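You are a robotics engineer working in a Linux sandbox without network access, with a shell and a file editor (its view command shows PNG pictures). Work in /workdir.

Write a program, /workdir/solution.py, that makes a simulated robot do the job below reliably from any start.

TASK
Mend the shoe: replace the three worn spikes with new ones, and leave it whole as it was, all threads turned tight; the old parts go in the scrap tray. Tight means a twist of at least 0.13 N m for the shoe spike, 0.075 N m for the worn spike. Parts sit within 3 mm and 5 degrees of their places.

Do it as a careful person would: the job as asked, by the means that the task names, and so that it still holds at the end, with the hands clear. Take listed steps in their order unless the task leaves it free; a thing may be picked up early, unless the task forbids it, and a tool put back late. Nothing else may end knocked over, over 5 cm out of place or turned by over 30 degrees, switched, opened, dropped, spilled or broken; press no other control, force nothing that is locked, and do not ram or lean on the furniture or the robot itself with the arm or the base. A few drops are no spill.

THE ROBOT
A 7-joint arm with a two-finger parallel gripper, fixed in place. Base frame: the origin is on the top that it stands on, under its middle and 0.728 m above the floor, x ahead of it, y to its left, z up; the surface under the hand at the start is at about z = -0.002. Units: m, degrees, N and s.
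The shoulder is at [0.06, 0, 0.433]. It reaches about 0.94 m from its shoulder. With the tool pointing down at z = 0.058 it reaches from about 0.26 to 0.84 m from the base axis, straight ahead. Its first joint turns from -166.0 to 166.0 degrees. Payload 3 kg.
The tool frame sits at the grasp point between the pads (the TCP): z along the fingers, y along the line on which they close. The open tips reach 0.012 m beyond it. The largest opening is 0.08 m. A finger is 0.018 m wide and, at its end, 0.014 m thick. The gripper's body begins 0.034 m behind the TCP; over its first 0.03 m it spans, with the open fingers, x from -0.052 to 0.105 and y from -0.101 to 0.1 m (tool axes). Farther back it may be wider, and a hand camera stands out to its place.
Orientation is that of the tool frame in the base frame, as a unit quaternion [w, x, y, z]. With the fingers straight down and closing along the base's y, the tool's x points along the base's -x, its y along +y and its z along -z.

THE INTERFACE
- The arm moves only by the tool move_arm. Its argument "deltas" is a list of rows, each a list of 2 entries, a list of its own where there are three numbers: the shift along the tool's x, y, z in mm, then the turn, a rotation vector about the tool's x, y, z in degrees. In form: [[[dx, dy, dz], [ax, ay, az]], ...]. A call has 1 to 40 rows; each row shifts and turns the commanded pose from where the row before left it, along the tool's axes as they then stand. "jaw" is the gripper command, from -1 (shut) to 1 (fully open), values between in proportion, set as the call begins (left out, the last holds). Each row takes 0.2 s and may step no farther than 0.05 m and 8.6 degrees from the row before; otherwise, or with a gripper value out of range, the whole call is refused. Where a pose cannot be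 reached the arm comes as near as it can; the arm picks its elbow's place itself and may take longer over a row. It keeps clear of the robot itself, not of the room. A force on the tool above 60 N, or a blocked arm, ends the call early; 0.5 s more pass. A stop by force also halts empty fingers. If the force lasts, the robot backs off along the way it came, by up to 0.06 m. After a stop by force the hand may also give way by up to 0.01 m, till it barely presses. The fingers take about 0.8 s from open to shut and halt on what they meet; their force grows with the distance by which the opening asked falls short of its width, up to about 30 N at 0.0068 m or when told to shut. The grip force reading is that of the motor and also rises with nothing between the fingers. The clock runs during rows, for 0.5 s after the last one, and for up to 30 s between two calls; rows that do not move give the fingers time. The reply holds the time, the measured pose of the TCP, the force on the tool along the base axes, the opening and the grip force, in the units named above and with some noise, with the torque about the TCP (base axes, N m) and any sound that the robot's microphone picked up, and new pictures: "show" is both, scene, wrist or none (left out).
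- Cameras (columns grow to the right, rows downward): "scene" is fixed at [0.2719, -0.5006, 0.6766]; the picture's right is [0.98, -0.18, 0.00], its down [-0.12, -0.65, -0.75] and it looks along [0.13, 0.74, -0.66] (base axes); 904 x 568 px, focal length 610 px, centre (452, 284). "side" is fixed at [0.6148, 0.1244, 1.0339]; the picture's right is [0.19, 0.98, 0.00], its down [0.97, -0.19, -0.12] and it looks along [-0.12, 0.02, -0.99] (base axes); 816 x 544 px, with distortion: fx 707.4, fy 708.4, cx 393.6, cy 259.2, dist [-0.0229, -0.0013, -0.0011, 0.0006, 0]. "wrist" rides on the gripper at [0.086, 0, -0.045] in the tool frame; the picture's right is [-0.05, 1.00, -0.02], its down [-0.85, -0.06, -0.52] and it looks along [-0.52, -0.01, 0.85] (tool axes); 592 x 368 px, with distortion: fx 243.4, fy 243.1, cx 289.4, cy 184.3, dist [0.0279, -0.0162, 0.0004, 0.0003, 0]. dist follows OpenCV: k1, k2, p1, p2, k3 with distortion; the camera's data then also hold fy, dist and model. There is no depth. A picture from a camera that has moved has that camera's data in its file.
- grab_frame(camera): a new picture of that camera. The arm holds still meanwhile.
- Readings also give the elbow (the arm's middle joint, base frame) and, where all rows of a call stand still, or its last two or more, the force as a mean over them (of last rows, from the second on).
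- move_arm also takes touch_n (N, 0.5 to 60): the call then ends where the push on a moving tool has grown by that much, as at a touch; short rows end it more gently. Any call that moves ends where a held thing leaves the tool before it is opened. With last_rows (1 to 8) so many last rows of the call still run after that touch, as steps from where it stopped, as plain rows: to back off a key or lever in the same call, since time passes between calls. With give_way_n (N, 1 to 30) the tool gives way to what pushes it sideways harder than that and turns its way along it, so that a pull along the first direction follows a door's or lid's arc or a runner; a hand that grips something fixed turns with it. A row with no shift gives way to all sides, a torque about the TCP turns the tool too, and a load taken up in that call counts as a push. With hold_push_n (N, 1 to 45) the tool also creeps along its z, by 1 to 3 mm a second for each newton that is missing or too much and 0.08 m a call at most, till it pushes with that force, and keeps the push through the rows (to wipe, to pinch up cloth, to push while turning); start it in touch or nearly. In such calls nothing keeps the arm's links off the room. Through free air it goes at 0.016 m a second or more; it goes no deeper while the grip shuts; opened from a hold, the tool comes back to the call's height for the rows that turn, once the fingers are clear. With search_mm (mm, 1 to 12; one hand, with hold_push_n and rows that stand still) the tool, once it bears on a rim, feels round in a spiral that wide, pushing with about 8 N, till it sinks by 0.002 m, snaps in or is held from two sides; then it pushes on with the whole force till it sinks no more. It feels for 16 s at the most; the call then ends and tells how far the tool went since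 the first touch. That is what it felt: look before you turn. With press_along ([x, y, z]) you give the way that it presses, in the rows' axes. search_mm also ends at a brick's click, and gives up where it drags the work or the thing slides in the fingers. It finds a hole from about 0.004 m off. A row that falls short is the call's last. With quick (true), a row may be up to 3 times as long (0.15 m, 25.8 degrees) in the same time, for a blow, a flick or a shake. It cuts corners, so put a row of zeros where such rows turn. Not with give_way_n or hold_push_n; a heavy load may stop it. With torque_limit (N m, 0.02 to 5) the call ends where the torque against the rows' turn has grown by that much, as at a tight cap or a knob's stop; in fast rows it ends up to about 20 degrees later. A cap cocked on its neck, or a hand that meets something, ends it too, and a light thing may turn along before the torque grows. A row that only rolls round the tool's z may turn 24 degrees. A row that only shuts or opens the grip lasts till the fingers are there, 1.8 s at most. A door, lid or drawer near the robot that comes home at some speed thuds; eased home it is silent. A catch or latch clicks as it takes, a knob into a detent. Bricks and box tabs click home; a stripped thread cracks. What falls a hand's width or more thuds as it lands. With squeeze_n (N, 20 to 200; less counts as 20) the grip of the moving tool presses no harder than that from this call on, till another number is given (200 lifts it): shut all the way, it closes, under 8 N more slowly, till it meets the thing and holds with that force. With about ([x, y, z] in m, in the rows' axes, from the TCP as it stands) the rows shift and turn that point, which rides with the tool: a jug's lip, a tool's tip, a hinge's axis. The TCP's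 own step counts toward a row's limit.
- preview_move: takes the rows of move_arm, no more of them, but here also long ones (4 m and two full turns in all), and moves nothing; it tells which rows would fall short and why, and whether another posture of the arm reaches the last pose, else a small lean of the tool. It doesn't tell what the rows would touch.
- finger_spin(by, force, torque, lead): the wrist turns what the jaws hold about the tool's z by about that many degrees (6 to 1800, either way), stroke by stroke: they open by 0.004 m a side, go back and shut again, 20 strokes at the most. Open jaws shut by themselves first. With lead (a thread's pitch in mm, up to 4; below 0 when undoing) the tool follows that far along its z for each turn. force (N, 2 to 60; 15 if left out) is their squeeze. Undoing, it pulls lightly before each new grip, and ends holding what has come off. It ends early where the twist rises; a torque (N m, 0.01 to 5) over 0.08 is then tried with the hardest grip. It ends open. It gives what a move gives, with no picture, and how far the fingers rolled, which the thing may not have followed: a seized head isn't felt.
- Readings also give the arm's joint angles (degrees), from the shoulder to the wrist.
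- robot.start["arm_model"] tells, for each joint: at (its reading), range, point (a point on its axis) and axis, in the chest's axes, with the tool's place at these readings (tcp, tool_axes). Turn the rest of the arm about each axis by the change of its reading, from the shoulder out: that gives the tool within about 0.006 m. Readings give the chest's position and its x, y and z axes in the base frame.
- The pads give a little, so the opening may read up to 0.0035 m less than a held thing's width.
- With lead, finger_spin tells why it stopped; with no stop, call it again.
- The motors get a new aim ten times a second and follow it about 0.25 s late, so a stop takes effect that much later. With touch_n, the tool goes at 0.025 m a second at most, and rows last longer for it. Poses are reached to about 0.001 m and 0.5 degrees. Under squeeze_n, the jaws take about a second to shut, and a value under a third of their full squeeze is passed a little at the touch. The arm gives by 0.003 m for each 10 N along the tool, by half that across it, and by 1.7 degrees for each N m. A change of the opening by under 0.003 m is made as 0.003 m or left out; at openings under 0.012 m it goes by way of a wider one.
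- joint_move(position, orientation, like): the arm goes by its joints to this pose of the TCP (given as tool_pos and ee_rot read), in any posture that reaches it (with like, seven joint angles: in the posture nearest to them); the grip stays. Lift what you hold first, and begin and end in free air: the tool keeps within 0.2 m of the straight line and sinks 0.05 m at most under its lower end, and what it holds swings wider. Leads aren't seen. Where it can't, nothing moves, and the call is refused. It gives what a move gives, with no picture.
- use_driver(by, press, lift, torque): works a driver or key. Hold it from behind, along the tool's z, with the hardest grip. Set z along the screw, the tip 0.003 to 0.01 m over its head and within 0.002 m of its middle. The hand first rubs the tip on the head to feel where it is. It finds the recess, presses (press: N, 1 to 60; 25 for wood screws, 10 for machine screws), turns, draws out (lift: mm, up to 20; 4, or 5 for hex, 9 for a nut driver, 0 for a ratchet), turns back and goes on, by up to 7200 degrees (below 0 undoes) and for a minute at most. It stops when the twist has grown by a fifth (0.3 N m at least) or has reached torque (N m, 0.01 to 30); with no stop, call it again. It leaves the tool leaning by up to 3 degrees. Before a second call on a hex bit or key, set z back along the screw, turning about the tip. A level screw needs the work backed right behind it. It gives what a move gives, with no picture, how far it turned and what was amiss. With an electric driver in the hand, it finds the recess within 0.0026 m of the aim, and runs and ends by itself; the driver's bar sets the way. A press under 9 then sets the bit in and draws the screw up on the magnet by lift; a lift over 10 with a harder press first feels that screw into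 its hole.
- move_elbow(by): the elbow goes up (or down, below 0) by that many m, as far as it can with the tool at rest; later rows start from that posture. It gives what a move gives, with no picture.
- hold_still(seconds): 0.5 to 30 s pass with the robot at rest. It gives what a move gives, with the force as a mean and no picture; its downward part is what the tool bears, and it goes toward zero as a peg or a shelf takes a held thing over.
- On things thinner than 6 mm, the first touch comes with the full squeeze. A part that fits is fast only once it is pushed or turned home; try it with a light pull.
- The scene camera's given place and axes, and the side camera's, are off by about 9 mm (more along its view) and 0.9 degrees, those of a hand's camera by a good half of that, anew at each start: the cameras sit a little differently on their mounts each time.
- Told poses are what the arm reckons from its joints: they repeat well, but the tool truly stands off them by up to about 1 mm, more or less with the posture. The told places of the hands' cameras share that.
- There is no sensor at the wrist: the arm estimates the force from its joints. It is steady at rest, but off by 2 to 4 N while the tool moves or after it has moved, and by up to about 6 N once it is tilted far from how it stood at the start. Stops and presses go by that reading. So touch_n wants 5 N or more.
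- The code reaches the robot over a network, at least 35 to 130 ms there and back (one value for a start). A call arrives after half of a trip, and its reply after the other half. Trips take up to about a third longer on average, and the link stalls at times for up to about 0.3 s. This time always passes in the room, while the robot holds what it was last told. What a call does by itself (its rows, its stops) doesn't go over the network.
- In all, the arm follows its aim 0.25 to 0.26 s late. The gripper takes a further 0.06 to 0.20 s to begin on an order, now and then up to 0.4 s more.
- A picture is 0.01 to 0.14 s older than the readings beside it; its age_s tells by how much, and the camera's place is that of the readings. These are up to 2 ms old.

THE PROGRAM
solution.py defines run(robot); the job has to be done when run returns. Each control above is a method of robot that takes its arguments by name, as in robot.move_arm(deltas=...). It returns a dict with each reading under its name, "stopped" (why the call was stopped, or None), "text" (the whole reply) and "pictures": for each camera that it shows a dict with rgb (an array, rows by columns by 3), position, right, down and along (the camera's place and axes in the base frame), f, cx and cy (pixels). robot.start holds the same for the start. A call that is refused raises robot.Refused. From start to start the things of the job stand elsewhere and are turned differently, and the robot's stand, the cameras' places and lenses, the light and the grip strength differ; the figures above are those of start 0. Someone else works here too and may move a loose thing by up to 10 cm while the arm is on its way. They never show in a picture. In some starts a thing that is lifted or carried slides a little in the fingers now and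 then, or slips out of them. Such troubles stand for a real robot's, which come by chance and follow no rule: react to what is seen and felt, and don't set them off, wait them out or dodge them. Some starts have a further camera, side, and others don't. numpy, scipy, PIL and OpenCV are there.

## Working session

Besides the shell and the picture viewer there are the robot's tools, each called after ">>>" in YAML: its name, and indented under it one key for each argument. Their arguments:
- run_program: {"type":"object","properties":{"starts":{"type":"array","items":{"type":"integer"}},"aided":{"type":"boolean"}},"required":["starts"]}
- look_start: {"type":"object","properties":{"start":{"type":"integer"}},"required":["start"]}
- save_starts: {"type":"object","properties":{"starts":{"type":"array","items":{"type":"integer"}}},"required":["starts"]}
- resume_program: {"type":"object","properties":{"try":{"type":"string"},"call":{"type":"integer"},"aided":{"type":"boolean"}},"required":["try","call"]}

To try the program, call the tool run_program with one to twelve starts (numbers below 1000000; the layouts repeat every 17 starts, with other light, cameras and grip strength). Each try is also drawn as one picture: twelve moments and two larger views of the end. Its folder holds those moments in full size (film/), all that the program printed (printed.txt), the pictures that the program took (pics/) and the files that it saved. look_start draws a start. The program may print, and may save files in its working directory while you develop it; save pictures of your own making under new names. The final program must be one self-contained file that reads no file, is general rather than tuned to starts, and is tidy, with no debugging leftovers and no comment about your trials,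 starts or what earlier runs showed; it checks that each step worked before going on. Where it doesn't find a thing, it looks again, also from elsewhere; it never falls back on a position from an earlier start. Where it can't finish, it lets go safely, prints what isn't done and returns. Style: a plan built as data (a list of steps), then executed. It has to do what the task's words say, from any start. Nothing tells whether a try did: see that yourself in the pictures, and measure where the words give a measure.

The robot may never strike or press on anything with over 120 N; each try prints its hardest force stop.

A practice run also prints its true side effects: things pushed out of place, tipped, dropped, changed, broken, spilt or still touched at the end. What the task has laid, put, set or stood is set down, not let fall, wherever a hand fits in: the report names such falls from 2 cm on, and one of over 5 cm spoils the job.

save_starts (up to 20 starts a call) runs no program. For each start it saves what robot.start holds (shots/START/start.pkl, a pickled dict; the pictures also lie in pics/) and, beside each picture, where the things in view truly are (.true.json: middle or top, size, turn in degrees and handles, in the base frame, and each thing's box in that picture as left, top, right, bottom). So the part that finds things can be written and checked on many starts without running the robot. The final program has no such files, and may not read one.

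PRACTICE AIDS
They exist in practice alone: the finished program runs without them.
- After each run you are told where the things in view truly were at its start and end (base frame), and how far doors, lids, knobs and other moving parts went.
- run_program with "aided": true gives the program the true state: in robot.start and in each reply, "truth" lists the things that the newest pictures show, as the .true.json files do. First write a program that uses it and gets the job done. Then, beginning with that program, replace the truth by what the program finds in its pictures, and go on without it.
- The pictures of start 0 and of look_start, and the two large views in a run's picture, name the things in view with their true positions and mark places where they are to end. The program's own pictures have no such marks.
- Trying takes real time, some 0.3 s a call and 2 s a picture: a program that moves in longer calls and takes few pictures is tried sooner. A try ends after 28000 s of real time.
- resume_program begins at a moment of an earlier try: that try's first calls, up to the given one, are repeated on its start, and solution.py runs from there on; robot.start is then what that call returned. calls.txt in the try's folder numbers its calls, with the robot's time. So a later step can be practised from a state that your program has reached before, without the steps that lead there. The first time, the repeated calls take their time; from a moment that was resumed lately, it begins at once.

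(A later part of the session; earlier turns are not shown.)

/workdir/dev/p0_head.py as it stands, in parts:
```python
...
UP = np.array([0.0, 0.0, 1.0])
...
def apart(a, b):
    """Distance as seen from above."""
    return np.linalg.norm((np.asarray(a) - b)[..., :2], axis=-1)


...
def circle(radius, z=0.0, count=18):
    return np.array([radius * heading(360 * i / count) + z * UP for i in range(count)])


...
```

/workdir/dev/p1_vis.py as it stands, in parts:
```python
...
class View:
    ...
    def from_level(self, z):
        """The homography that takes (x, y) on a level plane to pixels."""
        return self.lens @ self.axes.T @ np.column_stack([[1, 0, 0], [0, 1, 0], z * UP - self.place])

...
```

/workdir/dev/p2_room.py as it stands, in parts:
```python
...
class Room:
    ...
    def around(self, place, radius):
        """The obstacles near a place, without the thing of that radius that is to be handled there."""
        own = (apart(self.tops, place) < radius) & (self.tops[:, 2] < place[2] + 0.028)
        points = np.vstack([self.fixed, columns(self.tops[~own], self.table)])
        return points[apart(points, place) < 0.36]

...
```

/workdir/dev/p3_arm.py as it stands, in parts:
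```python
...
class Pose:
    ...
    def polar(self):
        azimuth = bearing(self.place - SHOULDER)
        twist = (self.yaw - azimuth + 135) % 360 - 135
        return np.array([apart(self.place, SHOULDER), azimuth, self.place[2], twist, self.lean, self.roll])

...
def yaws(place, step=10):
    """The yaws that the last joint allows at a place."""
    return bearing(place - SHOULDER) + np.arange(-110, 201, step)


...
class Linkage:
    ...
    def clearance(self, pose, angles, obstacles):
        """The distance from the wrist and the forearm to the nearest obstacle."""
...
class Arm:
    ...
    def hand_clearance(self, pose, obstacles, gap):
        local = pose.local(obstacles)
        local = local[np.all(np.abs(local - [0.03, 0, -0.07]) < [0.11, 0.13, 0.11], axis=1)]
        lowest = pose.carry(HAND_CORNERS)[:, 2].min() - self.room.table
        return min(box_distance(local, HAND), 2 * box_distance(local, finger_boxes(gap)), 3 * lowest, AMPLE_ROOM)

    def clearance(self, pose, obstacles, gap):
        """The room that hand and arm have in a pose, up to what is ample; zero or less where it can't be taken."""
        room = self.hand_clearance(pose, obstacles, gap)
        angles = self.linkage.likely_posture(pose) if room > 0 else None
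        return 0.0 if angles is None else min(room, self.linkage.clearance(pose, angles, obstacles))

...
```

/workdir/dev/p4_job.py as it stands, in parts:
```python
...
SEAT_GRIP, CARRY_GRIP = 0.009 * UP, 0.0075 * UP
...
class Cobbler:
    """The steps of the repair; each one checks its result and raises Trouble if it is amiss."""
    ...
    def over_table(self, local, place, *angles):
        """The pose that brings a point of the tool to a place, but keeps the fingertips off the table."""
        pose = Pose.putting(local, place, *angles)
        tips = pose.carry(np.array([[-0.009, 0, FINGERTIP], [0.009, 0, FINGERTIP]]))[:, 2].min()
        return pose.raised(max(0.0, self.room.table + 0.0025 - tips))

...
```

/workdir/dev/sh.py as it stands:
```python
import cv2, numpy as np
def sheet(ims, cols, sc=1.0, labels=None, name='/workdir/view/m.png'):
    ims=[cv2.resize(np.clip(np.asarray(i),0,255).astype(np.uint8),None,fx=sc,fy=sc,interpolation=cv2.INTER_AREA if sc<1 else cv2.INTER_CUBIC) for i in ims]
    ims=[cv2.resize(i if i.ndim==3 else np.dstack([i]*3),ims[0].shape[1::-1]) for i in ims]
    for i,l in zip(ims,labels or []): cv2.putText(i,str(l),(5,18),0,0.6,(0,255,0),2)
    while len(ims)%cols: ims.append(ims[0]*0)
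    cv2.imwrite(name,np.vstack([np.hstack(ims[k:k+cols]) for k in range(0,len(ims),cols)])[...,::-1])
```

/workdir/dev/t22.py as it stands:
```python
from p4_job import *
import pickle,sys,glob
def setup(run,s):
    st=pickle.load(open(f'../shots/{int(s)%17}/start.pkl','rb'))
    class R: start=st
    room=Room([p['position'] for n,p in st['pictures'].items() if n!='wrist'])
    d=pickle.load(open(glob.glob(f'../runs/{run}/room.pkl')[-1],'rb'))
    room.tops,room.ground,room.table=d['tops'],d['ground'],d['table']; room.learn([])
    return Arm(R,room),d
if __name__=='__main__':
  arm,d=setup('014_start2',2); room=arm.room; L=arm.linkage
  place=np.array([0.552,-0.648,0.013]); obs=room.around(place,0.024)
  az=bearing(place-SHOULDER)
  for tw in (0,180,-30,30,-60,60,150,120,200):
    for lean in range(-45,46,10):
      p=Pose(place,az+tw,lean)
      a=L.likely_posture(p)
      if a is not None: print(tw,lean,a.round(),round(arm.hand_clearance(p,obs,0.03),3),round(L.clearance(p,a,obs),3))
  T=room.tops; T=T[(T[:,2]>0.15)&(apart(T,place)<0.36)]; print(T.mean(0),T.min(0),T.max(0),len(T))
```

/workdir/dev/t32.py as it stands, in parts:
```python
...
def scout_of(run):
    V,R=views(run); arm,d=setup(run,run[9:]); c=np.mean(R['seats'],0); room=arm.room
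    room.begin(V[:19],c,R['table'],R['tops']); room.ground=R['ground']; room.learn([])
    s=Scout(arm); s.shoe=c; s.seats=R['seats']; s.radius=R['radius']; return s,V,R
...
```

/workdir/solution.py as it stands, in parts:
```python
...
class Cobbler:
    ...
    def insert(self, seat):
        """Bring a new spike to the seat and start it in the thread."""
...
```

>>> run_program:
  starts: [3002,3004,3006,3007,3008,3009,3011,3012,3013,3014,3015,3016]
  aided: false

```text
start 3002: the program ran to its end; ended at 1103 s after 546 calls; force stops 0; side effects: none; picture: runs/029_start3002/film.png
truly, at the start (base frame, m): shoe spike middle [0.349, 0.218, 0.136], turned -95.0 degrees; shoe spike middle [0.325, 0.267, 0.136], turned -95.0 degrees; shoe spike middle [0.541, 0.427, 0.001], turned -55.0 degrees; shoe spike middle [0.332, 0.316, 0.136], turned -95.0 degrees; shoe spike middle [0.487, 0.028, 0.001], turned -57.0 degrees; shoe spike middle [0.272, 0.215, 0.001], turned 168.0 degrees; shoe spike middle [0.392, 0.435, 0.136], turned -95.0 degrees; worn spike middle [0.345, 0.439, 0.136], turned -95.0 degrees; worn spike middle [0.383, 0.311, 0.136], turned -95.0 degrees; worn spike middle [0.381, 0.262, 0.136], turned -95.0 degrees; spike scrap top [0.419, 0.599, -0.002], turned -75.0 degrees
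truly, at the end (base frame, m): shoe spike middle [0.349, 0.218, 0.136], turned -94.0 degrees; shoe spike middle [0.325, 0.267, 0.136], turned -94.0 degrees; shoe spike middle [0.345, 0.439, 0.136], turned 47.0 degrees; shoe spike middle [0.332, 0.316, 0.136], turned -91.0 degrees; shoe spike middle [0.383, 0.311, 0.136], turned 61.0 degrees; shoe spike middle [0.381, 0.262, 0.136], turned 79.0 degrees; shoe spike middle [0.392, 0.435, 0.136], turned -91.0 degrees; worn spike middle [0.419, 0.6, 0.005], turned -37.0 degrees; worn spike middle [0.433, 0.576, 0.005], turned -23.0 degrees; worn spike middle [0.42, 0.628, 0.005], turned -53.0 degrees; spike scrap top [0.419, 0.6, -0.002], turned -75.0 degrees; scrap tray middle [0.419, 0.6, 0.005], turned -75.0 degrees
The shoe is mended.

start 3004: the program ran to its end; ended at 1018 s after 501 calls; force stops 0; side effects: none; picture: runs/029_start3004/film.png
truly, at the start (base frame, m): shoe spike middle [0.739, 0.375, 0.004], turned 114.0 degrees; shoe spike middle [0.455, 0.289, 0.141], turned -2.0 degrees; shoe spike middle [0.516, 0.173, 0.004], turned 105.0 degrees; shoe spike middle [0.405, 0.293, 0.141], turned -2.0 degrees; shoe spike middle [0.406, 0.346, 0.141], turned -2.0 degrees; shoe spike middle [0.279, 0.3, 0.141], turned -2.0 degrees; shoe spike middle [0.74, 0.216, 0.004], turned -129.0 degrees; worn spike middle [0.503, 0.316, 0.141], turned -2.0 degrees; worn spike middle [0.457, 0.346, 0.141], turned -2.0 degrees; worn spike middle [0.281, 0.348, 0.141], turned -2.0 degrees; spike scrap top [0.35, 0.149, 0.001], turned -71.0 degrees
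truly, at the end (base frame, m): shoe spike middle [0.503, 0.316, 0.141], turned 171.0 degrees; shoe spike middle [0.455, 0.289, 0.141], turned 1.0 degrees; shoe spike middle [0.281, 0.348, 0.141], turned 167.0 degrees; shoe spike middle [0.405, 0.293, 0.141], turned -1.0 degrees; shoe spike middle [0.406, 0.346, 0.141], turned -1.0 degrees; shoe spike middle [0.279, 0.3, 0.141], turned 1.0 degrees; shoe spike middle [0.457, 0.346, 0.141], turned -47.0 degrees; worn spike middle [0.325, 0.135, 0.008], turned -4.0 degrees; worn spike middle [0.351, 0.179, 0.008], turned 69.0 degrees; worn spike middle [0.35, 0.149, 0.008], turned 8.0 degrees; spike scrap top [0.35, 0.149, 0.001], turned -71.0 degrees; scrap tray middle [0.35, 0.149, 0.008], turned -71.0 degrees; spike block middle [0.663, 0.259, 0.004], turned 90.0 degrees
The shoe is mended.

start 3006: the program ran to its end; ended at 1052 s after 599 calls; force stops 0; side effects: none; picture: runs/029_start3006/film.png
truly, at the start (base frame, m): shoe spike middle [0.243, 0.699, 0.004], turned -81.0 degrees; shoe spike middle [0.24, 0.388, 0.132], turned -134.0 degrees; shoe spike middle [0.278, 0.35, 0.132], turned -134.0 degrees; shoe spike middle [0.274, 0.42, 0.132], turned -134.0 degrees; shoe spike middle [0.171, 0.309, 0.004], turned -179.0 degrees; shoe spike middle [0.289, 0.272, 0.004], turned 39.0 degrees; shoe spike middle [0.391, 0.472, 0.132], turned -134.0 degrees; worn spike middle [0.228, 0.338, 0.132], turned -134.0 degrees; worn spike middle [0.358, 0.503, 0.132], turned -134.0 degrees; worn spike middle [0.31, 0.386, 0.132], turned -134.0 degrees; spike scrap top [0.5, 0.627, 0.001], turned -134.0 degrees; spike block middle [0.114, 0.22, 0.003], turned -80.0 degrees
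truly, at the end (base frame, m): shoe spike middle [0.358, 0.503, 0.133], turned 64.0 degrees; shoe spike middle [0.24, 0.388, 0.133], turned -131.0 degrees; shoe spike middle [0.278, 0.35, 0.133], turned -133.0 degrees; shoe spike middle [0.274, 0.42, 0.133], turned -132.0 degrees; shoe spike middle [0.228, 0.338, 0.133], turned 56.0 degrees; shoe spike middle [0.31, 0.386, 0.133], turned 141.0 degrees; shoe spike middle [0.391, 0.472, 0.133], turned -132.0 degrees; worn spike middle [0.526, 0.616, 0.007], turned -173.0 degrees; worn spike middle [0.502, 0.63, 0.007], turned 136.0 degrees; worn spike middle [0.478, 0.643, 0.007], turned -162.0 degrees; spike scrap top [0.502, 0.63, 0.001], turned -134.0 degrees; scrap tray middle [0.502, 0.63, 0.007], turned -134.0 degrees
start new spike 3 in its thread: the arm did not get to its place (stopped in row 4: the force on the tool changed by as much as was asked; the commanded pose now lies on the row's line, as far along as the tool got)
The shoe is mended.

start 3007: the program ran to its end; ended at 948 s after 460 calls; force stops 1, the hardest at 60 N; side effects: none; picture: runs/029_start3007/film.png
truly, at the start (base frame, m): shoe spike middle [0.466, 0.228, 0.13], turned -5.0 degrees; shoe spike middle [0.614, 0.29, 0.004], turned 138.0 degrees; shoe spike middle [0.397, 0.103, 0.004], turned -128.0 degrees; shoe spike middle [0.375, 0.212, 0.13], turned -5.0 degrees; shoe spike middle [0.646, 0.147, 0.004], turned -140.0 degrees; shoe spike middle [0.261, 0.225, 0.13], turned -5.0 degrees; shoe spike middle [0.265, 0.269, 0.13], turned -5.0 degrees; worn spike middle [0.38, 0.26, 0.13], turned -5.0 degrees; worn spike middle [0.421, 0.206, 0.13], turned -5.0 degrees; worn spike middle [0.426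, 0.258, 0.13], turned -5.0 degrees; spike scrap top [0.279, 0.106, 0.001], turned -104.0 degrees; lid middle [-0.044, 0.564, 0.166], turned 44.0 degrees; air freshener can middle [-0.044, 0.564, 0.084], turned 44.0 degrees
truly, at the end (base frame, m): shoe spike middle [0.466, 0.228, 0.13], turned -2.0 degrees; shoe spike middle [0.38, 0.26, 0.13], turned -149.0 degrees; shoe spike middle [0.421, 0.206, 0.13], turned -115.0 degrees; shoe spike middle [0.375, 0.212, 0.13], turned -1.0 degrees; shoe spike middle [0.426, 0.258, 0.13], turned -34.0 degrees; shoe spike middle [0.261, 0.225, 0.13], turned -3.0 degrees; shoe spike middle [0.265, 0.269, 0.13], turned -3.0 degrees; worn spike middle [0.293, 0.129, 0.008], turned 35.0 degrees; worn spike middle [0.28, 0.106, 0.008], turned 28.0 degrees; worn spike middle [0.278, 0.079, 0.008], turned 55.0 degrees; spike scrap top [0.279, 0.106, 0.001], turned -104.0 degrees; scrap tray middle [0.279, 0.106, 0.008], turned -104.0 degrees
The shoe is mended.

start 3008: the program ran to its end; ended at 954 s after 514 calls; force stops 0; side effects: none; picture: runs/029_start3008/film.png
truly, at the start (base frame, m): shoe spike middle [0.351, -0.155, 0.005], turned -120.0 degrees; shoe spike middle [0.42, 0.104, 0.145], turned -140.0 degrees; shoe spike middle [0.457, 0.06, 0.145], turned -140.0 degrees; shoe spike middle [0.388, -0.045, 0.005], turned 162.0 degrees; shoe spike middle [0.495, 0.095, 0.145], turned -140.0 degrees; shoe spike middle [0.265, -0.081, 0.005], turned 125.0 degrees; shoe spike middle [0.592, 0.179, 0.145], turned -140.0 degrees; worn spike middle [0.402, 0.051, 0.145], turned -140.0 degrees; worn spike middle [0.461, 0.136, 0.145], turned -140.0 degrees; worn spike middle [0.56,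 0.217, 0.145], turned -140.0 degrees; spike scrap top [0.755, 0.319, 0.001], turned -97.0 degrees
truly, at the end (base frame, m): shoe spike middle [0.56, 0.217, 0.145], turned 59.0 degrees; shoe spike middle [0.42, 0.104, 0.145], turned -139.0 degrees; shoe spike middle [0.457, 0.06, 0.145], turned -138.0 degrees; shoe spike middle [0.402, 0.051, 0.145], turned -127.0 degrees; shoe spike middle [0.495, 0.095, 0.145], turned -139.0 degrees; shoe spike middle [0.461, 0.136, 0.145], turned -135.0 degrees; shoe spike middle [0.592, 0.179, 0.145], turned -139.0 degrees; worn spike middle [0.755, 0.291, 0.009], turned -163.0 degrees; worn spike middle [0.755, 0.32, 0.009], turned 143.0 degrees; worn spike middle [0.727, 0.32, 0.009], turned 78.0 degrees; spike scrap top [0.755, 0.319, 0.001], turned -97.0 degrees; scrap tray middle [0.755, 0.319, 0.009], turned -97.0 degrees
The shoe is mended.

start 3009: the program ran to its end; ended at 1006 s after 495 calls; force stops 0; side effects: none; picture: runs/029_start3009/film.png
truly, at the start (base frame, m): shoe spike middle [0.456, 0.077, 0.126], turned -140.0 degrees; shoe spike middle [0.403, -0.151, 0.004], turned 35.0 degrees; shoe spike middle [0.503, 0.085, 0.126], turned -140.0 degrees; shoe spike middle [0.507, 0.15, 0.126], turned -140.0 degrees; shoe spike middle [0.536, 0.115, 0.126], turned -140.0 degrees; shoe spike middle [0.329, 0.197, 0.004], turned -67.0 degrees; shoe spike middle [0.339, 0.119, 0.004], turned -105.0 degrees; worn spike middle [0.593, 0.22, 0.126], turned -140.0 degrees; worn spike middle [0.471, 0.123, 0.126], turned -140.0 degrees; worn spike middle [0.621, 0.187, 0.126], turned -140.0 degrees; spike scrap top [0.669, 0.345, 0.001], turned -130.0 degrees; spike block middle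 [0.379, -0.016, 0.004], turned -84.0 degrees
truly, at the end (base frame, m): shoe spike middle [0.456, 0.077, 0.126], turned -138.0 degrees; shoe spike middle [0.471, 0.123, 0.126], turned 135.0 degrees; shoe spike middle [0.503, 0.085, 0.126], turned -137.0 degrees; shoe spike middle [0.507, 0.15, 0.126], turned -136.0 degrees; shoe spike middle [0.536, 0.115, 0.126], turned -136.0 degrees; shoe spike middle [0.621, 0.187, 0.126], turned -31.0 degrees; shoe spike middle [0.593, 0.22, 0.126], turned -16.0 degrees; worn spike middle [0.683, 0.368, 0.008], turned -112.0 degrees; worn spike middle [0.646, 0.331, 0.008], turned -106.0 degrees; worn spike middle [0.67, 0.345, 0.008], turned -25.0 degrees; spike scrap top [0.669, 0.345, 0.001], turned -130.0 degrees; spike block middle [0.379, -0.016, 0.004], turned -84.0 degrees
The shoe is mended.

start 3011: the program ran to its end; ended at 991 s after 531 calls; force stops 0; side effects: none; picture: runs/029_start3011/film.png
truly, at the start (base frame, m): 
truly, at the end (base frame, m): 
The shoe is mended.

start 3012: the program ran to its end; ended at 1045 s after 529 calls; force stops 0; side effects: none; picture: runs/029_start3012/film.png
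truly, at the start (base frame, m): shoe spike middle [0.559, 0.289, 0.138], turned 6.0 degrees; shoe spike middle [0.443, 0.083, 0.003], turned -72.0 degrees; shoe spike middle [0.511, 0.312, 0.138], turned 6.0 degrees; shoe spike middle [0.705, 0.421, 0.003], turned -147.0 degrees; shoe spike middle [0.461, 0.305, 0.138], turned 6.0 degrees; shoe spike middle [0.511, 0.491, 0.003], turned 95.0 degrees; shoe spike middle [0.338, 0.289, 0.138], turned 6.0 degrees; worn spike middle [0.517, 0.257, 0.138], turned 6.0 degrees; worn spike middle [0.467, 0.253, 0.138], turned 6.0 degrees; worn spike middle [0.343, 0.242, 0.138], turned 6.0 degrees; spike scrap top [0.172, 0.314, 0.0], turned -30.0 degrees; toilet cleaner bottle middle [0.376, 0.435, 0.139], turned 68.0 degrees
truly, at the end (base frame, m): shoe spike middle [0.559, 0.289, 0.138], turned 10.0 degrees; shoe spike middle [0.343, 0.242, 0.138], turned 8.0 degrees; shoe spike middle [0.511, 0.312, 0.138], turned 10.0 degrees; shoe spike middle [0.467, 0.253, 0.138], turned -90.0 degrees; shoe spike middle [0.461, 0.305, 0.138], turned 9.0 degrees; shoe spike middle [0.517, 0.257, 0.138], turned -149.0 degrees; shoe spike middle [0.338, 0.289, 0.138], turned 10.0 degrees; worn spike middle [0.159, 0.292, 0.007], turned -144.0 degrees; worn spike middle [0.187, 0.34, 0.007], turned 50.0 degrees; worn spike middle [0.174, 0.315, 0.007], turned 98.0 degrees; spike scrap top [0.172, 0.315, 0.0], turned -30.0 degrees; toilet cleaner bottle middle [0.376, 0.435, 0.139], turned 68.0 degrees; spike block middle [0.687, 0.275, 0.003], turned 143.0 degrees
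The shoe is mended.

start 3013: the program ran to its end; ended at 973 s after 490 calls; force stops 0; side effects: none; picture: runs/029_start3013/film.png
truly, at the start (base frame, m): shoe spike middle [0.349, 0.378, 0.143], turned -84.0 degrees; shoe spike middle [0.455, 0.479, 0.0], turned 105.0 degrees; shoe spike middle [0.374, 0.43, 0.143], turned -84.0 degrees; shoe spike middle [0.312, 0.477, 0.143], turned -84.0 degrees; shoe spike middle [0.366, 0.482, 0.143], turned -84.0 degrees; shoe spike middle [0.212, 0.183, 0.0], turned -100.0 degrees; shoe spike middle [0.4, 0.186, 0.0], turned 1.0 degrees; worn spike middle [0.315, 0.424, 0.143], turned -84.0 degrees; worn spike middle [0.301, 0.608, 0.143], turned -84.0 degrees; worn spike middle [0.352, 0.613, 0.143], turned -84.0 degrees; spike scrap top [0.238, 0.791, -0.004], turned -122.0 degrees; spike block middle [0.34, 0.299, 0.0], turned -53.0 degrees
truly, at the end (base frame, m): shoe spike middle [0.349, 0.378, 0.143], turned -81.0 degrees; shoe spike middle [0.315, 0.424, 0.143], turned 98.0 degrees; shoe spike middle [0.374, 0.43, 0.143], turned -82.0 degrees; shoe spike middle [0.312, 0.477, 0.143], turned -80.0 degrees; shoe spike middle [0.366, 0.482, 0.143], turned -80.0 degrees; shoe spike middle [0.352, 0.613, 0.143], turned -99.0 degrees; shoe spike middle [0.301, 0.608, 0.143], turned 118.0 degrees; worn spike middle [0.253, 0.769, 0.005], turned -65.0 degrees; worn spike middle [0.225, 0.772, 0.004], turned 157.0 degrees; worn spike middle [0.207, 0.797, 0.004], turned -151.0 degrees; spike scrap top [0.239, 0.793, -0.004], turned -122.0 degrees; spike block middle [0.34, 0.299, 0.0], turned -53.0 degrees
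The shoe is mended.

start 3014: the program ran to its end; ended at 913 s after 485 calls; force stops 0; side effects: none; picture: runs/029_start3014/film.png
truly, at the start (base frame, m): shoe spike middle [0.288, 0.354, 0.152], turned -97.0 degrees; shoe spike middle [0.264, 0.408, 0.152], turned -97.0 degrees; shoe spike middle [0.325, 0.401, 0.152], turned -97.0 degrees; shoe spike middle [0.413, 0.431, 0.003], turned -111.0 degrees; shoe spike middle [0.101, 0.506, 0.003], turned -155.0 degrees; shoe spike middle [0.429, 0.274, 0.003], turned 143.0 degrees; shoe spike middle [0.344, 0.592, 0.152], turned -97.0 degrees; worn spike middle [0.291, 0.598, 0.152], turned -97.0 degrees; worn spike middle [0.272, 0.463, 0.152], turned -97.0 degrees; worn spike middle [0.329, 0.456, 0.152], turned -97.0 degrees; spike scrap top [0.162, 0.654, -0.001], turned 134.0 degrees; scrap tray middle [0.162, 0.654, 0.007], turned 134.0 degrees
truly, at the end (base frame, m): shoe spike middle [0.288, 0.354, 0.152], turned -95.0 degrees; shoe spike middle [0.264, 0.408, 0.152], turned -96.0 degrees; shoe spike middle [0.325, 0.401, 0.152], turned -95.0 degrees; shoe spike middle [0.272, 0.463, 0.152], turned -50.0 degrees; shoe spike middle [0.291, 0.598, 0.152], turned -18.0 degrees; shoe spike middle [0.329, 0.456, 0.152], turned -73.0 degrees; shoe spike middle [0.344, 0.592, 0.152], turned -96.0 degrees; worn spike middle [0.146, 0.683, 0.007], turned -153.0 degrees; worn spike middle [0.135, 0.64, 0.007], turned 122.0 degrees; worn spike middle [0.162, 0.655, 0.007], turned -139.0 degrees; spike scrap top [0.162, 0.656, -0.001], turned 134.0 degrees; ball sleeve middle [0.42, 0.769, 0.064], turned 129.0 degrees; ginger beer can middle [0.564, 0.465, 0.054], turned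 -143.0 degrees; scrap tray middle [0.162, 0.656, 0.007], turned 134.0 degrees
The shoe is mended.

start 3015: the program ran to its end; ended at 1194 s after 622 calls; force stops 0; side effects: none; picture: runs/029_start3015/film.png
truly, at the start (base frame, m): shoe spike middle [0.199, 0.34, 0.141], turned -131.0 degrees; shoe spike middle [0.209, 0.396, 0.141], turned -131.0 degrees; shoe spike middle [0.073, 0.351, 0.0], turned -63.0 degrees; shoe spike middle [0.244, 0.433, 0.141], turned -131.0 degrees; shoe spike middle [0.034, 0.323, 0.0], turned -144.0 degrees; shoe spike middle [0.179, 0.266, 0.0], turned -146.0 degrees; shoe spike middle [0.369, 0.497, 0.141], turned -131.0 degrees; worn spike middle [0.331, 0.529, 0.141], turned -131.0 degrees; worn spike middle [0.253, 0.357, 0.141], turned -131.0 degrees; worn spike middle [0.285, 0.398, 0.141], turned -131.0 degrees; spike scrap top [0.414, 0.636, -0.004], turned -140.0 degrees
truly, at the end (base frame, m): shoe spike middle [0.199, 0.34, 0.141], turned -130.0 degrees; shoe spike middle [0.209, 0.396, 0.141], turned -130.0 degrees; shoe spike middle [0.331, 0.529, 0.141], turned 49.0 degrees; shoe spike middle [0.244, 0.433, 0.141], turned -130.0 degrees; shoe spike middle [0.285, 0.398, 0.141], turned 123.0 degrees; shoe spike middle [0.15, 0.323, 0.0], turned -143.0 degrees; shoe spike middle [0.369, 0.497, 0.141], turned -130.0 degrees; worn spike middle [0.441, 0.653, 0.004], turned 34.0 degrees; worn spike middle [0.4, 0.663, 0.004], turned -64.0 degrees; worn spike middle [0.414, 0.638, 0.004], turned 25.0 degrees; spike scrap top [0.415, 0.637, -0.004], turned -140.0 degrees; scrap tray middle [0.415, 0.637, 0.004], turned -140.0 degrees
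start new spike 3 in its thread: the new spike is not where it was expected
start new spike 3 in its thread: the spike lies where the hand can't get at it
start new spike 3 in its thread: the spike lies where the hand can't get at it
start new spike 3 in its thread: the spike lies where the hand can't get at it
start new spike 3 in its thread: the spike lies where the hand can't get at it
start new spike 3 in its thread: the spike lies where the hand can't get at it
start new spike 3 in its thread: the spike lies where the hand can't get at it
start new spike 3 in its thread: the spike lies where the hand can't get at it
Not done: start new spike 3 in its thread; turn new spike 3 tight

start 3016: the program ran to its end; ended at 1405 s after 810 calls; force stops 0; side effects: none; picture: runs/029_start3016/film.png
truly, at the start (base frame, m): shoe spike middle [0.246, 0.323, 0.143], turned -95.0 degrees; shoe spike middle [0.472, 0.207, 0.005], turned 99.0 degrees; shoe spike middle [0.278, 0.367, 0.143], turned -95.0 degrees; shoe spike middle [0.116, 0.418, 0.005], turned -137.0 degrees; shoe spike middle [0.507, 0.406, 0.005], turned -71.0 degrees; shoe spike middle [0.24, 0.548, 0.143], turned -95.0 degrees; shoe spike middle [0.289, 0.544, 0.143], turned -95.0 degrees; worn spike middle [0.281, 0.418, 0.143], turned -95.0 degrees; worn spike middle [0.228, 0.423, 0.143], turned -95.0 degrees; worn spike middle [0.222, 0.372, 0.143], turned -95.0 degrees; spike scrap top [0.262, 0.722, 0.002], turned -61.0 degrees; spike block middle [0.234, 0.12, 0.005], turned -19.0 degrees
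truly, at the end (base frame, m): shoe spike middle [0.246, 0.323, 0.144], turned -91.0 degrees; shoe spike middle [0.228, 0.423, 0.143], turned 167.0 degrees; shoe spike middle [0.278, 0.367, 0.143], turned -92.0 degrees; shoe spike middle [0.222, 0.372, 0.143], turned 21.0 degrees; shoe spike middle [0.281, 0.418, 0.143], turned -21.0 degrees; shoe spike middle [0.24, 0.548, 0.143], turned -93.0 degrees; shoe spike middle [0.289, 0.544, 0.143], turned -94.0 degrees; worn spike middle [0.262, 0.724, 0.009], turned -32.0 degrees; worn spike middle [0.277, 0.698, 0.009], turned -25.0 degrees; worn spike middle [0.248, 0.749, 0.009], turned -34.0 degrees; spike scrap top [0.262, 0.722, 0.002], turned -61.0 degrees; scrap tray middle [0.262, 0.722, 0.009], turned -61.0 degrees
start new spike 2 in its thread: the spike slipped out of the fingers
start new spike 2 in its thread: the arm did not get to its place (out of reach)
start new spike 2 in its thread: the spike slipped out of the fingers
The shoe is mended.
```

```bash
cd /workdir; cp solution.py dev/final_v1.py; ls runs/029_start3007 runs/029_start3007/film; ls runs/029_start3007/pics | tail -3; grep -v -E "^[0-9]+ [0-9.]+ s [a-z_]+$" runs/029_start3007/calls.txt | cut -c1-150 | grep -v -E "torque asked|changed by as much|come off" | head -20; python - <<'E'
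import sys; sys.path.insert(0,'/workdir/dev')
from sh import sheet
import glob,cv2
F=sorted(glob.glob('/workdir/runs/029_start3011/pics/*wrist.png')); print(len(F))
G=sorted(glob.glob('/workdir/runs/029_start3015/pics/*wrist.png')); print(len(G))
L=[F[-1],F[-2],F[-3],F[-4],F[-17],F[-18],G[-6],G[-8],G[-10]]
sheet([cv2.imread(f)[...,::-1] for f in L],3,1,[f[-28:] for f in L])
E
```

```text
runs/029_start3007:
calls.txt
film
film.png
pics
printed.txt
solution.py

runs/029_start3007/film:
00_0s.png
01_25s.png
02_76s.png
03_104s.png
04_160s.png
05_225s.png
06_301s.png
07_377s.png
08_475s.png
09_587s.png
10_779s.png
11_948s.png
492_wrist.png
504_wrist.json
504_wrist.png
88
113
```

View /workdir/view/m.png

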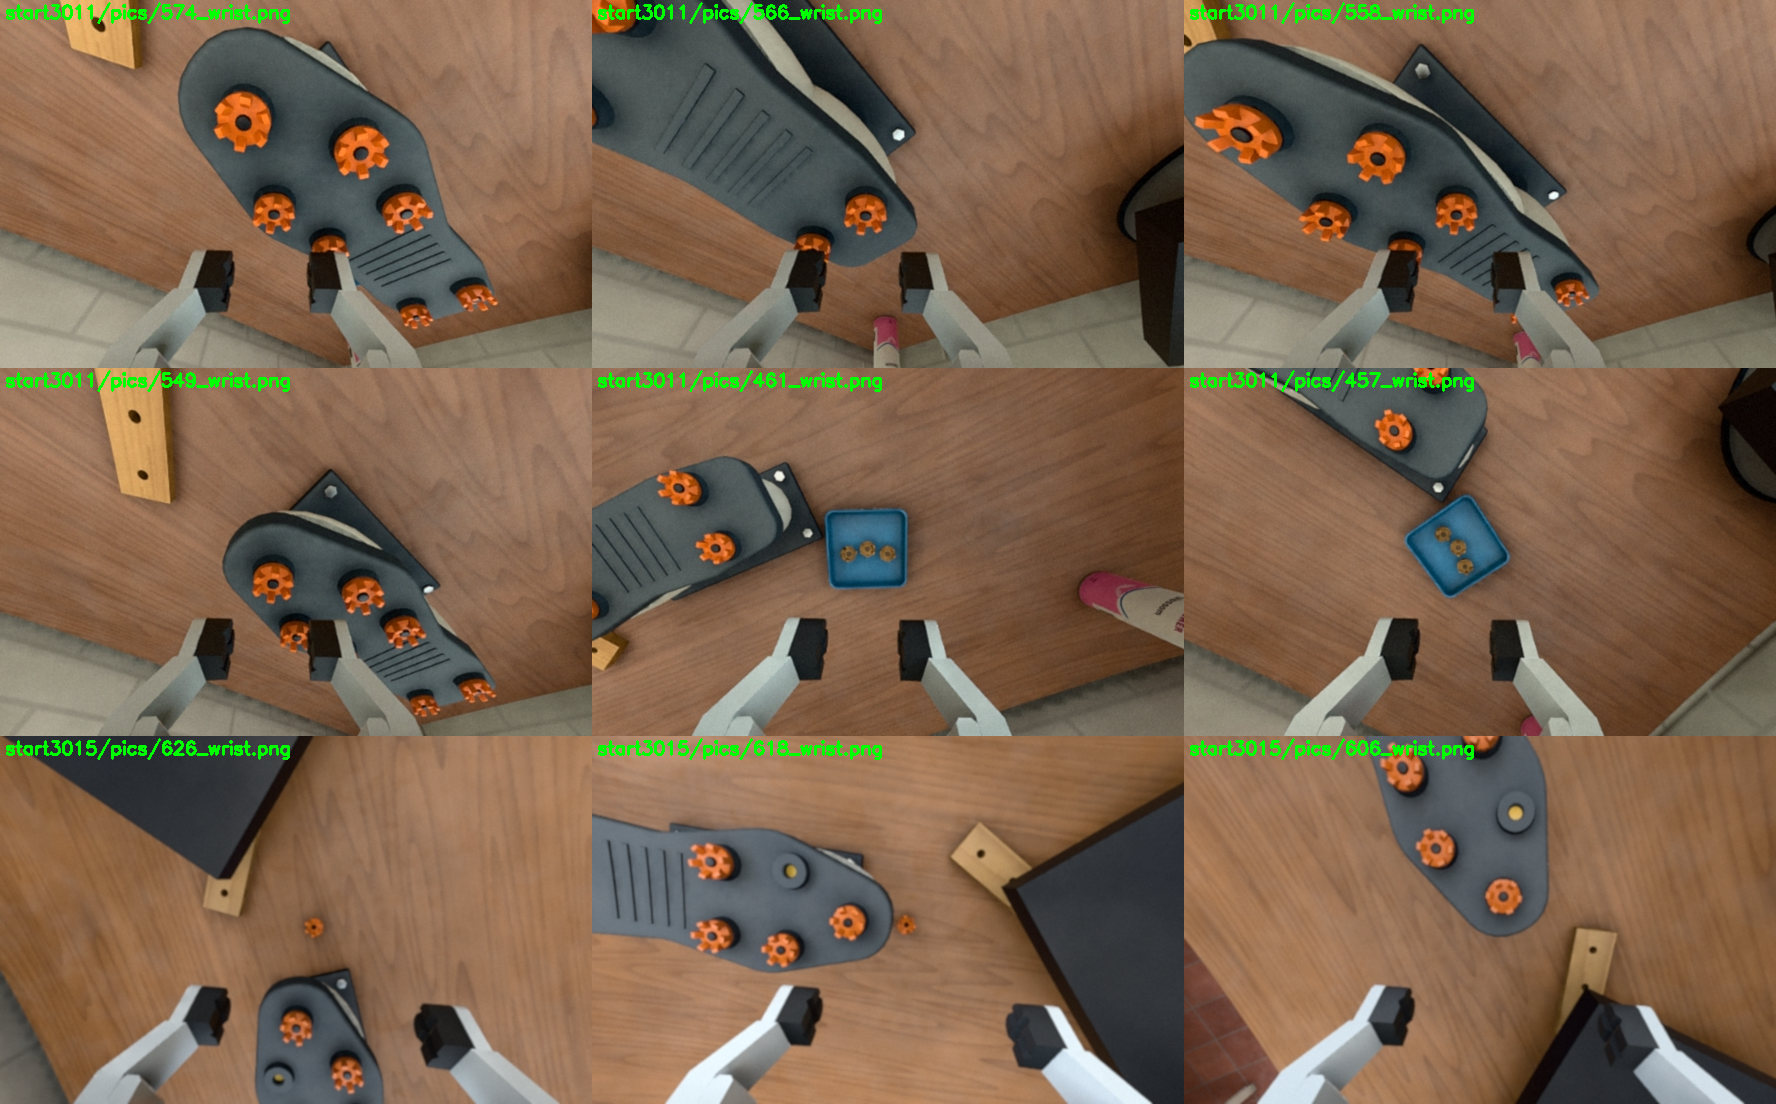

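```bash
cd /workdir/dev; cat > t44.py <<'E'
from t32 import *
from p4_job import *
s,V,R=scout_of('024_start40'); arm=s.arm; c=Cobbler(s); place=np.array([0.15,0.323,0.003])
obst=s.room.around(place,2.2*s.radius)
hi=obst[obst[:,2]>0.11]; print('edge',apart(hi,place).min())
res=[]
for yaw,lean,x,y,roll in product(yaws(place,5),(-28,-25,-20,-15,-10,0,35,45,52),(0,.004,-.004,.008,-.008),(0,.024,-.024),(0,)):
    pose=c.over_table(CARRY_GRIP+[x,y,0],place,yaw,lean,roll); gap=0.08 if y else c.opening
    h=arm.hand_clearance(pose,obst,gap)
    if h>0: res.append((round(1000*h,1),round(1000*arm.clearance(pose,obst,gap),1),round(pose.polar[3]),lean,x,y,roll))
print(len(res)); [print([float(v) for v in r]) for r in sorted(res,reverse=True)[:14]]
E
python t44.py; cd ..; grep -n -i -E "60|force" runs/029_start3007/calls.txt | grep -v -E "^[0-9]+:[0-9]+ [0-9.]+ s [a-z_]+$" | head -5; tail -3 runs/029_start3007/calls.txt
```

```text
edge 0.017018084997615937
22
[3.6, 1.6, -59.0, -25.0, -0.008, -0.024, 0.0]
[2.5, 2.5, -63.0, -25.0, -0.008, -0.024, 0.0]
[1.7, 1.7, 72.0, 45.0, 0.008, -0.024, 0.0]
[1.4, 1.4, -29.0, -15.0, -0.004, -0.024, 0.0]
[1.3, 1.3, -68.0, -25.0, -0.008, -0.024, 0.0]
[1.3, -2.2, -53.0, -25.0, -0.004, -0.024, 0.0]
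[0.6, 0.6, -24.0, -20.0, 0.0, -0.024, 0.0]
[0.6, 0.6, -49.0, -20.0, -0.008, -0.024, 0.0]
[0.5, 0.5, -68.0, -28.0, -0.004, -0.024, 0.0]
[0.5, 0.5, -68.0, -28.0, -0.008, -0.024, 0.0]
[0.5, 0.5, -77.0, -28.0, -0.008, 0.0, 0.0]
[0.5, -2.2, -63.0, -28.0, -0.004, -0.024, 0.0]
[0.5, -2.6, -63.0, -28.0, -0.008, -0.024, 0.0]
[0.5, -7.7, -58.0, -28.0, -0.004, -0.024, 0.0]
458 944.3 s grab_frame
459 946.0 s move_arm
460 947.6 s move_arm
```

View /workdir/runs/029_start3015/film/11_1194s.png

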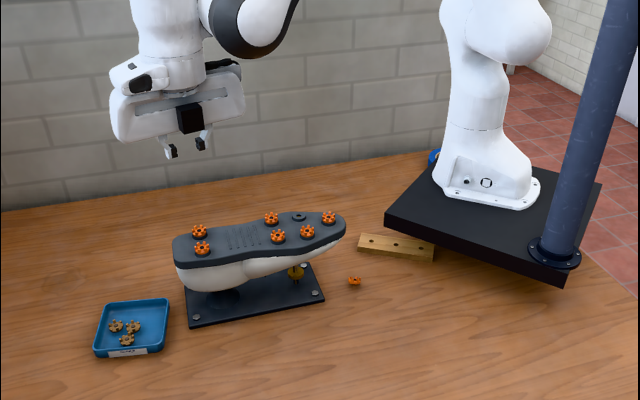

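```bash
cd /workdir/dev; cat > t45.py <<'E'
from t32 import *
from p4_job import *
from sh import sheet
import sys
cv2.setNumThreads(1)
def fast_ok(arm,c,place,obst,leans,xs,ys,rolls=(0,),step=10):
    obst=obst[apart(obst,place)<0.3]
    near=obst[apart(obst,place)<0.17]
    for y,x,roll,lean,yaw in product(ys,xs,rolls,sorted(leans,key=abs),yaws(place,step)):
        pose=c.over_table(CARRY_GRIP+[x,y,0],place,yaw,lean,roll); gap=0.08 if y else c.opening
        if arm.hand_clearance(pose,near[::7],gap)>0.001 and arm.clearance(pose,obst,gap)>0.001: return True
    return False
ims=[];lab=[]
for run in sys.argv[2:]:
    s,V,R=scout_of(run); arm=s.arm; c=Cobbler(s); room=s.room
    T={tuple(t['centre']) for v in V[:14] for t in v.truth or [] if t['name']=='shoe spike' and t['centre'][2]<0.05}
    sole=room.tops[np.abs(room.tops[:,2]-s.shoe[2]+s.radius)<1e-3]
    N=400; S=N/0.9; cc=s.shoe; H=np.array([[1/S,0,cc[0]-N/2/S],[0,-1/S,cc[1]+N/2/S],[0,0,1]])
    acc=np.zeros((N,N,3)); w=np.zeros((N,N))
    for v in V[:14]:
        W=lambda im:cv2.warpPerspective(im,v.from_level(R['table'])@H,(N,N),flags=cv2.INTER_LINEAR|cv2.WARP_INVERSE_MAP)
        u=W(v.usable); acc+=W(v.rgb)*u[...,None]; w+=u
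    im=(acc/np.maximum(w,1)[...,None]).astype(np.uint8)
    px=lambda p:np.column_stack([(p[:,0]-cc[0])*S+N/2,N/2-(p[:,1]-cc[1])*S]).astype(np.int32)
    q=px(room.solid); q=q[np.all((q>=0)&(q<N),axis=1)]; im[q[:,1],q[:,0]]=(200,200,200)
    cnt=[0]*4
    for t in T:
        for p in np.array(t)+0.003*UP+circle(0.075,count=12):
            if apart(sole,p).min()<0.006 or (p[0]<0.16 and abs(p[1])<0.23): k=3
            else:
                o=room.around(p,2.2*s.radius)
                k=0 if fast_ok(arm,c,p,o,(-25,-15,0,15,30,45),(0,),(0,)) or fast_ok(arm,c,p,o,(-25,-15,0,15,30,45),(.004,-.004),(.024,-.024)) else 1 if fast_ok(arm,c,p,o,(-25,-15,0,15,30,40,50),(.008,-.008),(0,.024,-.024),step=5) else 2
            cnt[k]+=1; cv2.circle(im,tuple(px(p[None])[0].tolist()),4,[(0,255,0),(255,255,0),(255,0,0),(0,0,0)][k],-1)
    print(run,cnt,flush=True); ims.append(im); lab.append(run[9:])
sheet(ims,4,1,lab,sys.argv[1])
E
(timeout 570 python t45.py /workdir/view/a.png 024_start34 028_start2007 028_start37 024_start38 024_start39 024_start40 024_start41 028_start42 > /tmp/a.txt 2>&1 &); timeout 570 python t45.py /workdir/view/b.png 028_start2049 028_start2000 028_start2019 028_start48 024_start49 028_start2039; sleep 20; cat /tmp/a.txt
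```

```text
028_start2049 [29, 0, 3, 4]
028_start2000 [32, 0, 4, 0]
028_start2019 [27, 1, 7, 1]
028_start48 [29, 0, 4, 3]
024_start49 [34, 0, 2, 0]
028_start2039 [33, 1, 0, 2]
024_start34 [36, 0, 0, 0]
028_start2007 [34, 1, 1, 0]
028_start37 [36, 0, 0, 0]
024_start38 [29, 1, 2, 4]
024_start39 [33, 0, 0, 3]
024_start40 [31, 1, 0, 4]
024_start41 [35, 0, 1, 0]
028_start42 [31, 0, 0, 5]
```

```bash
cd /workdir/view; python -c "
import cv2,numpy as np
cv2.imwrite('m.png',np.vstack([cv2.imread('a.png'),cv2.imread('b.png')]))"
```

```text
(no output)
```

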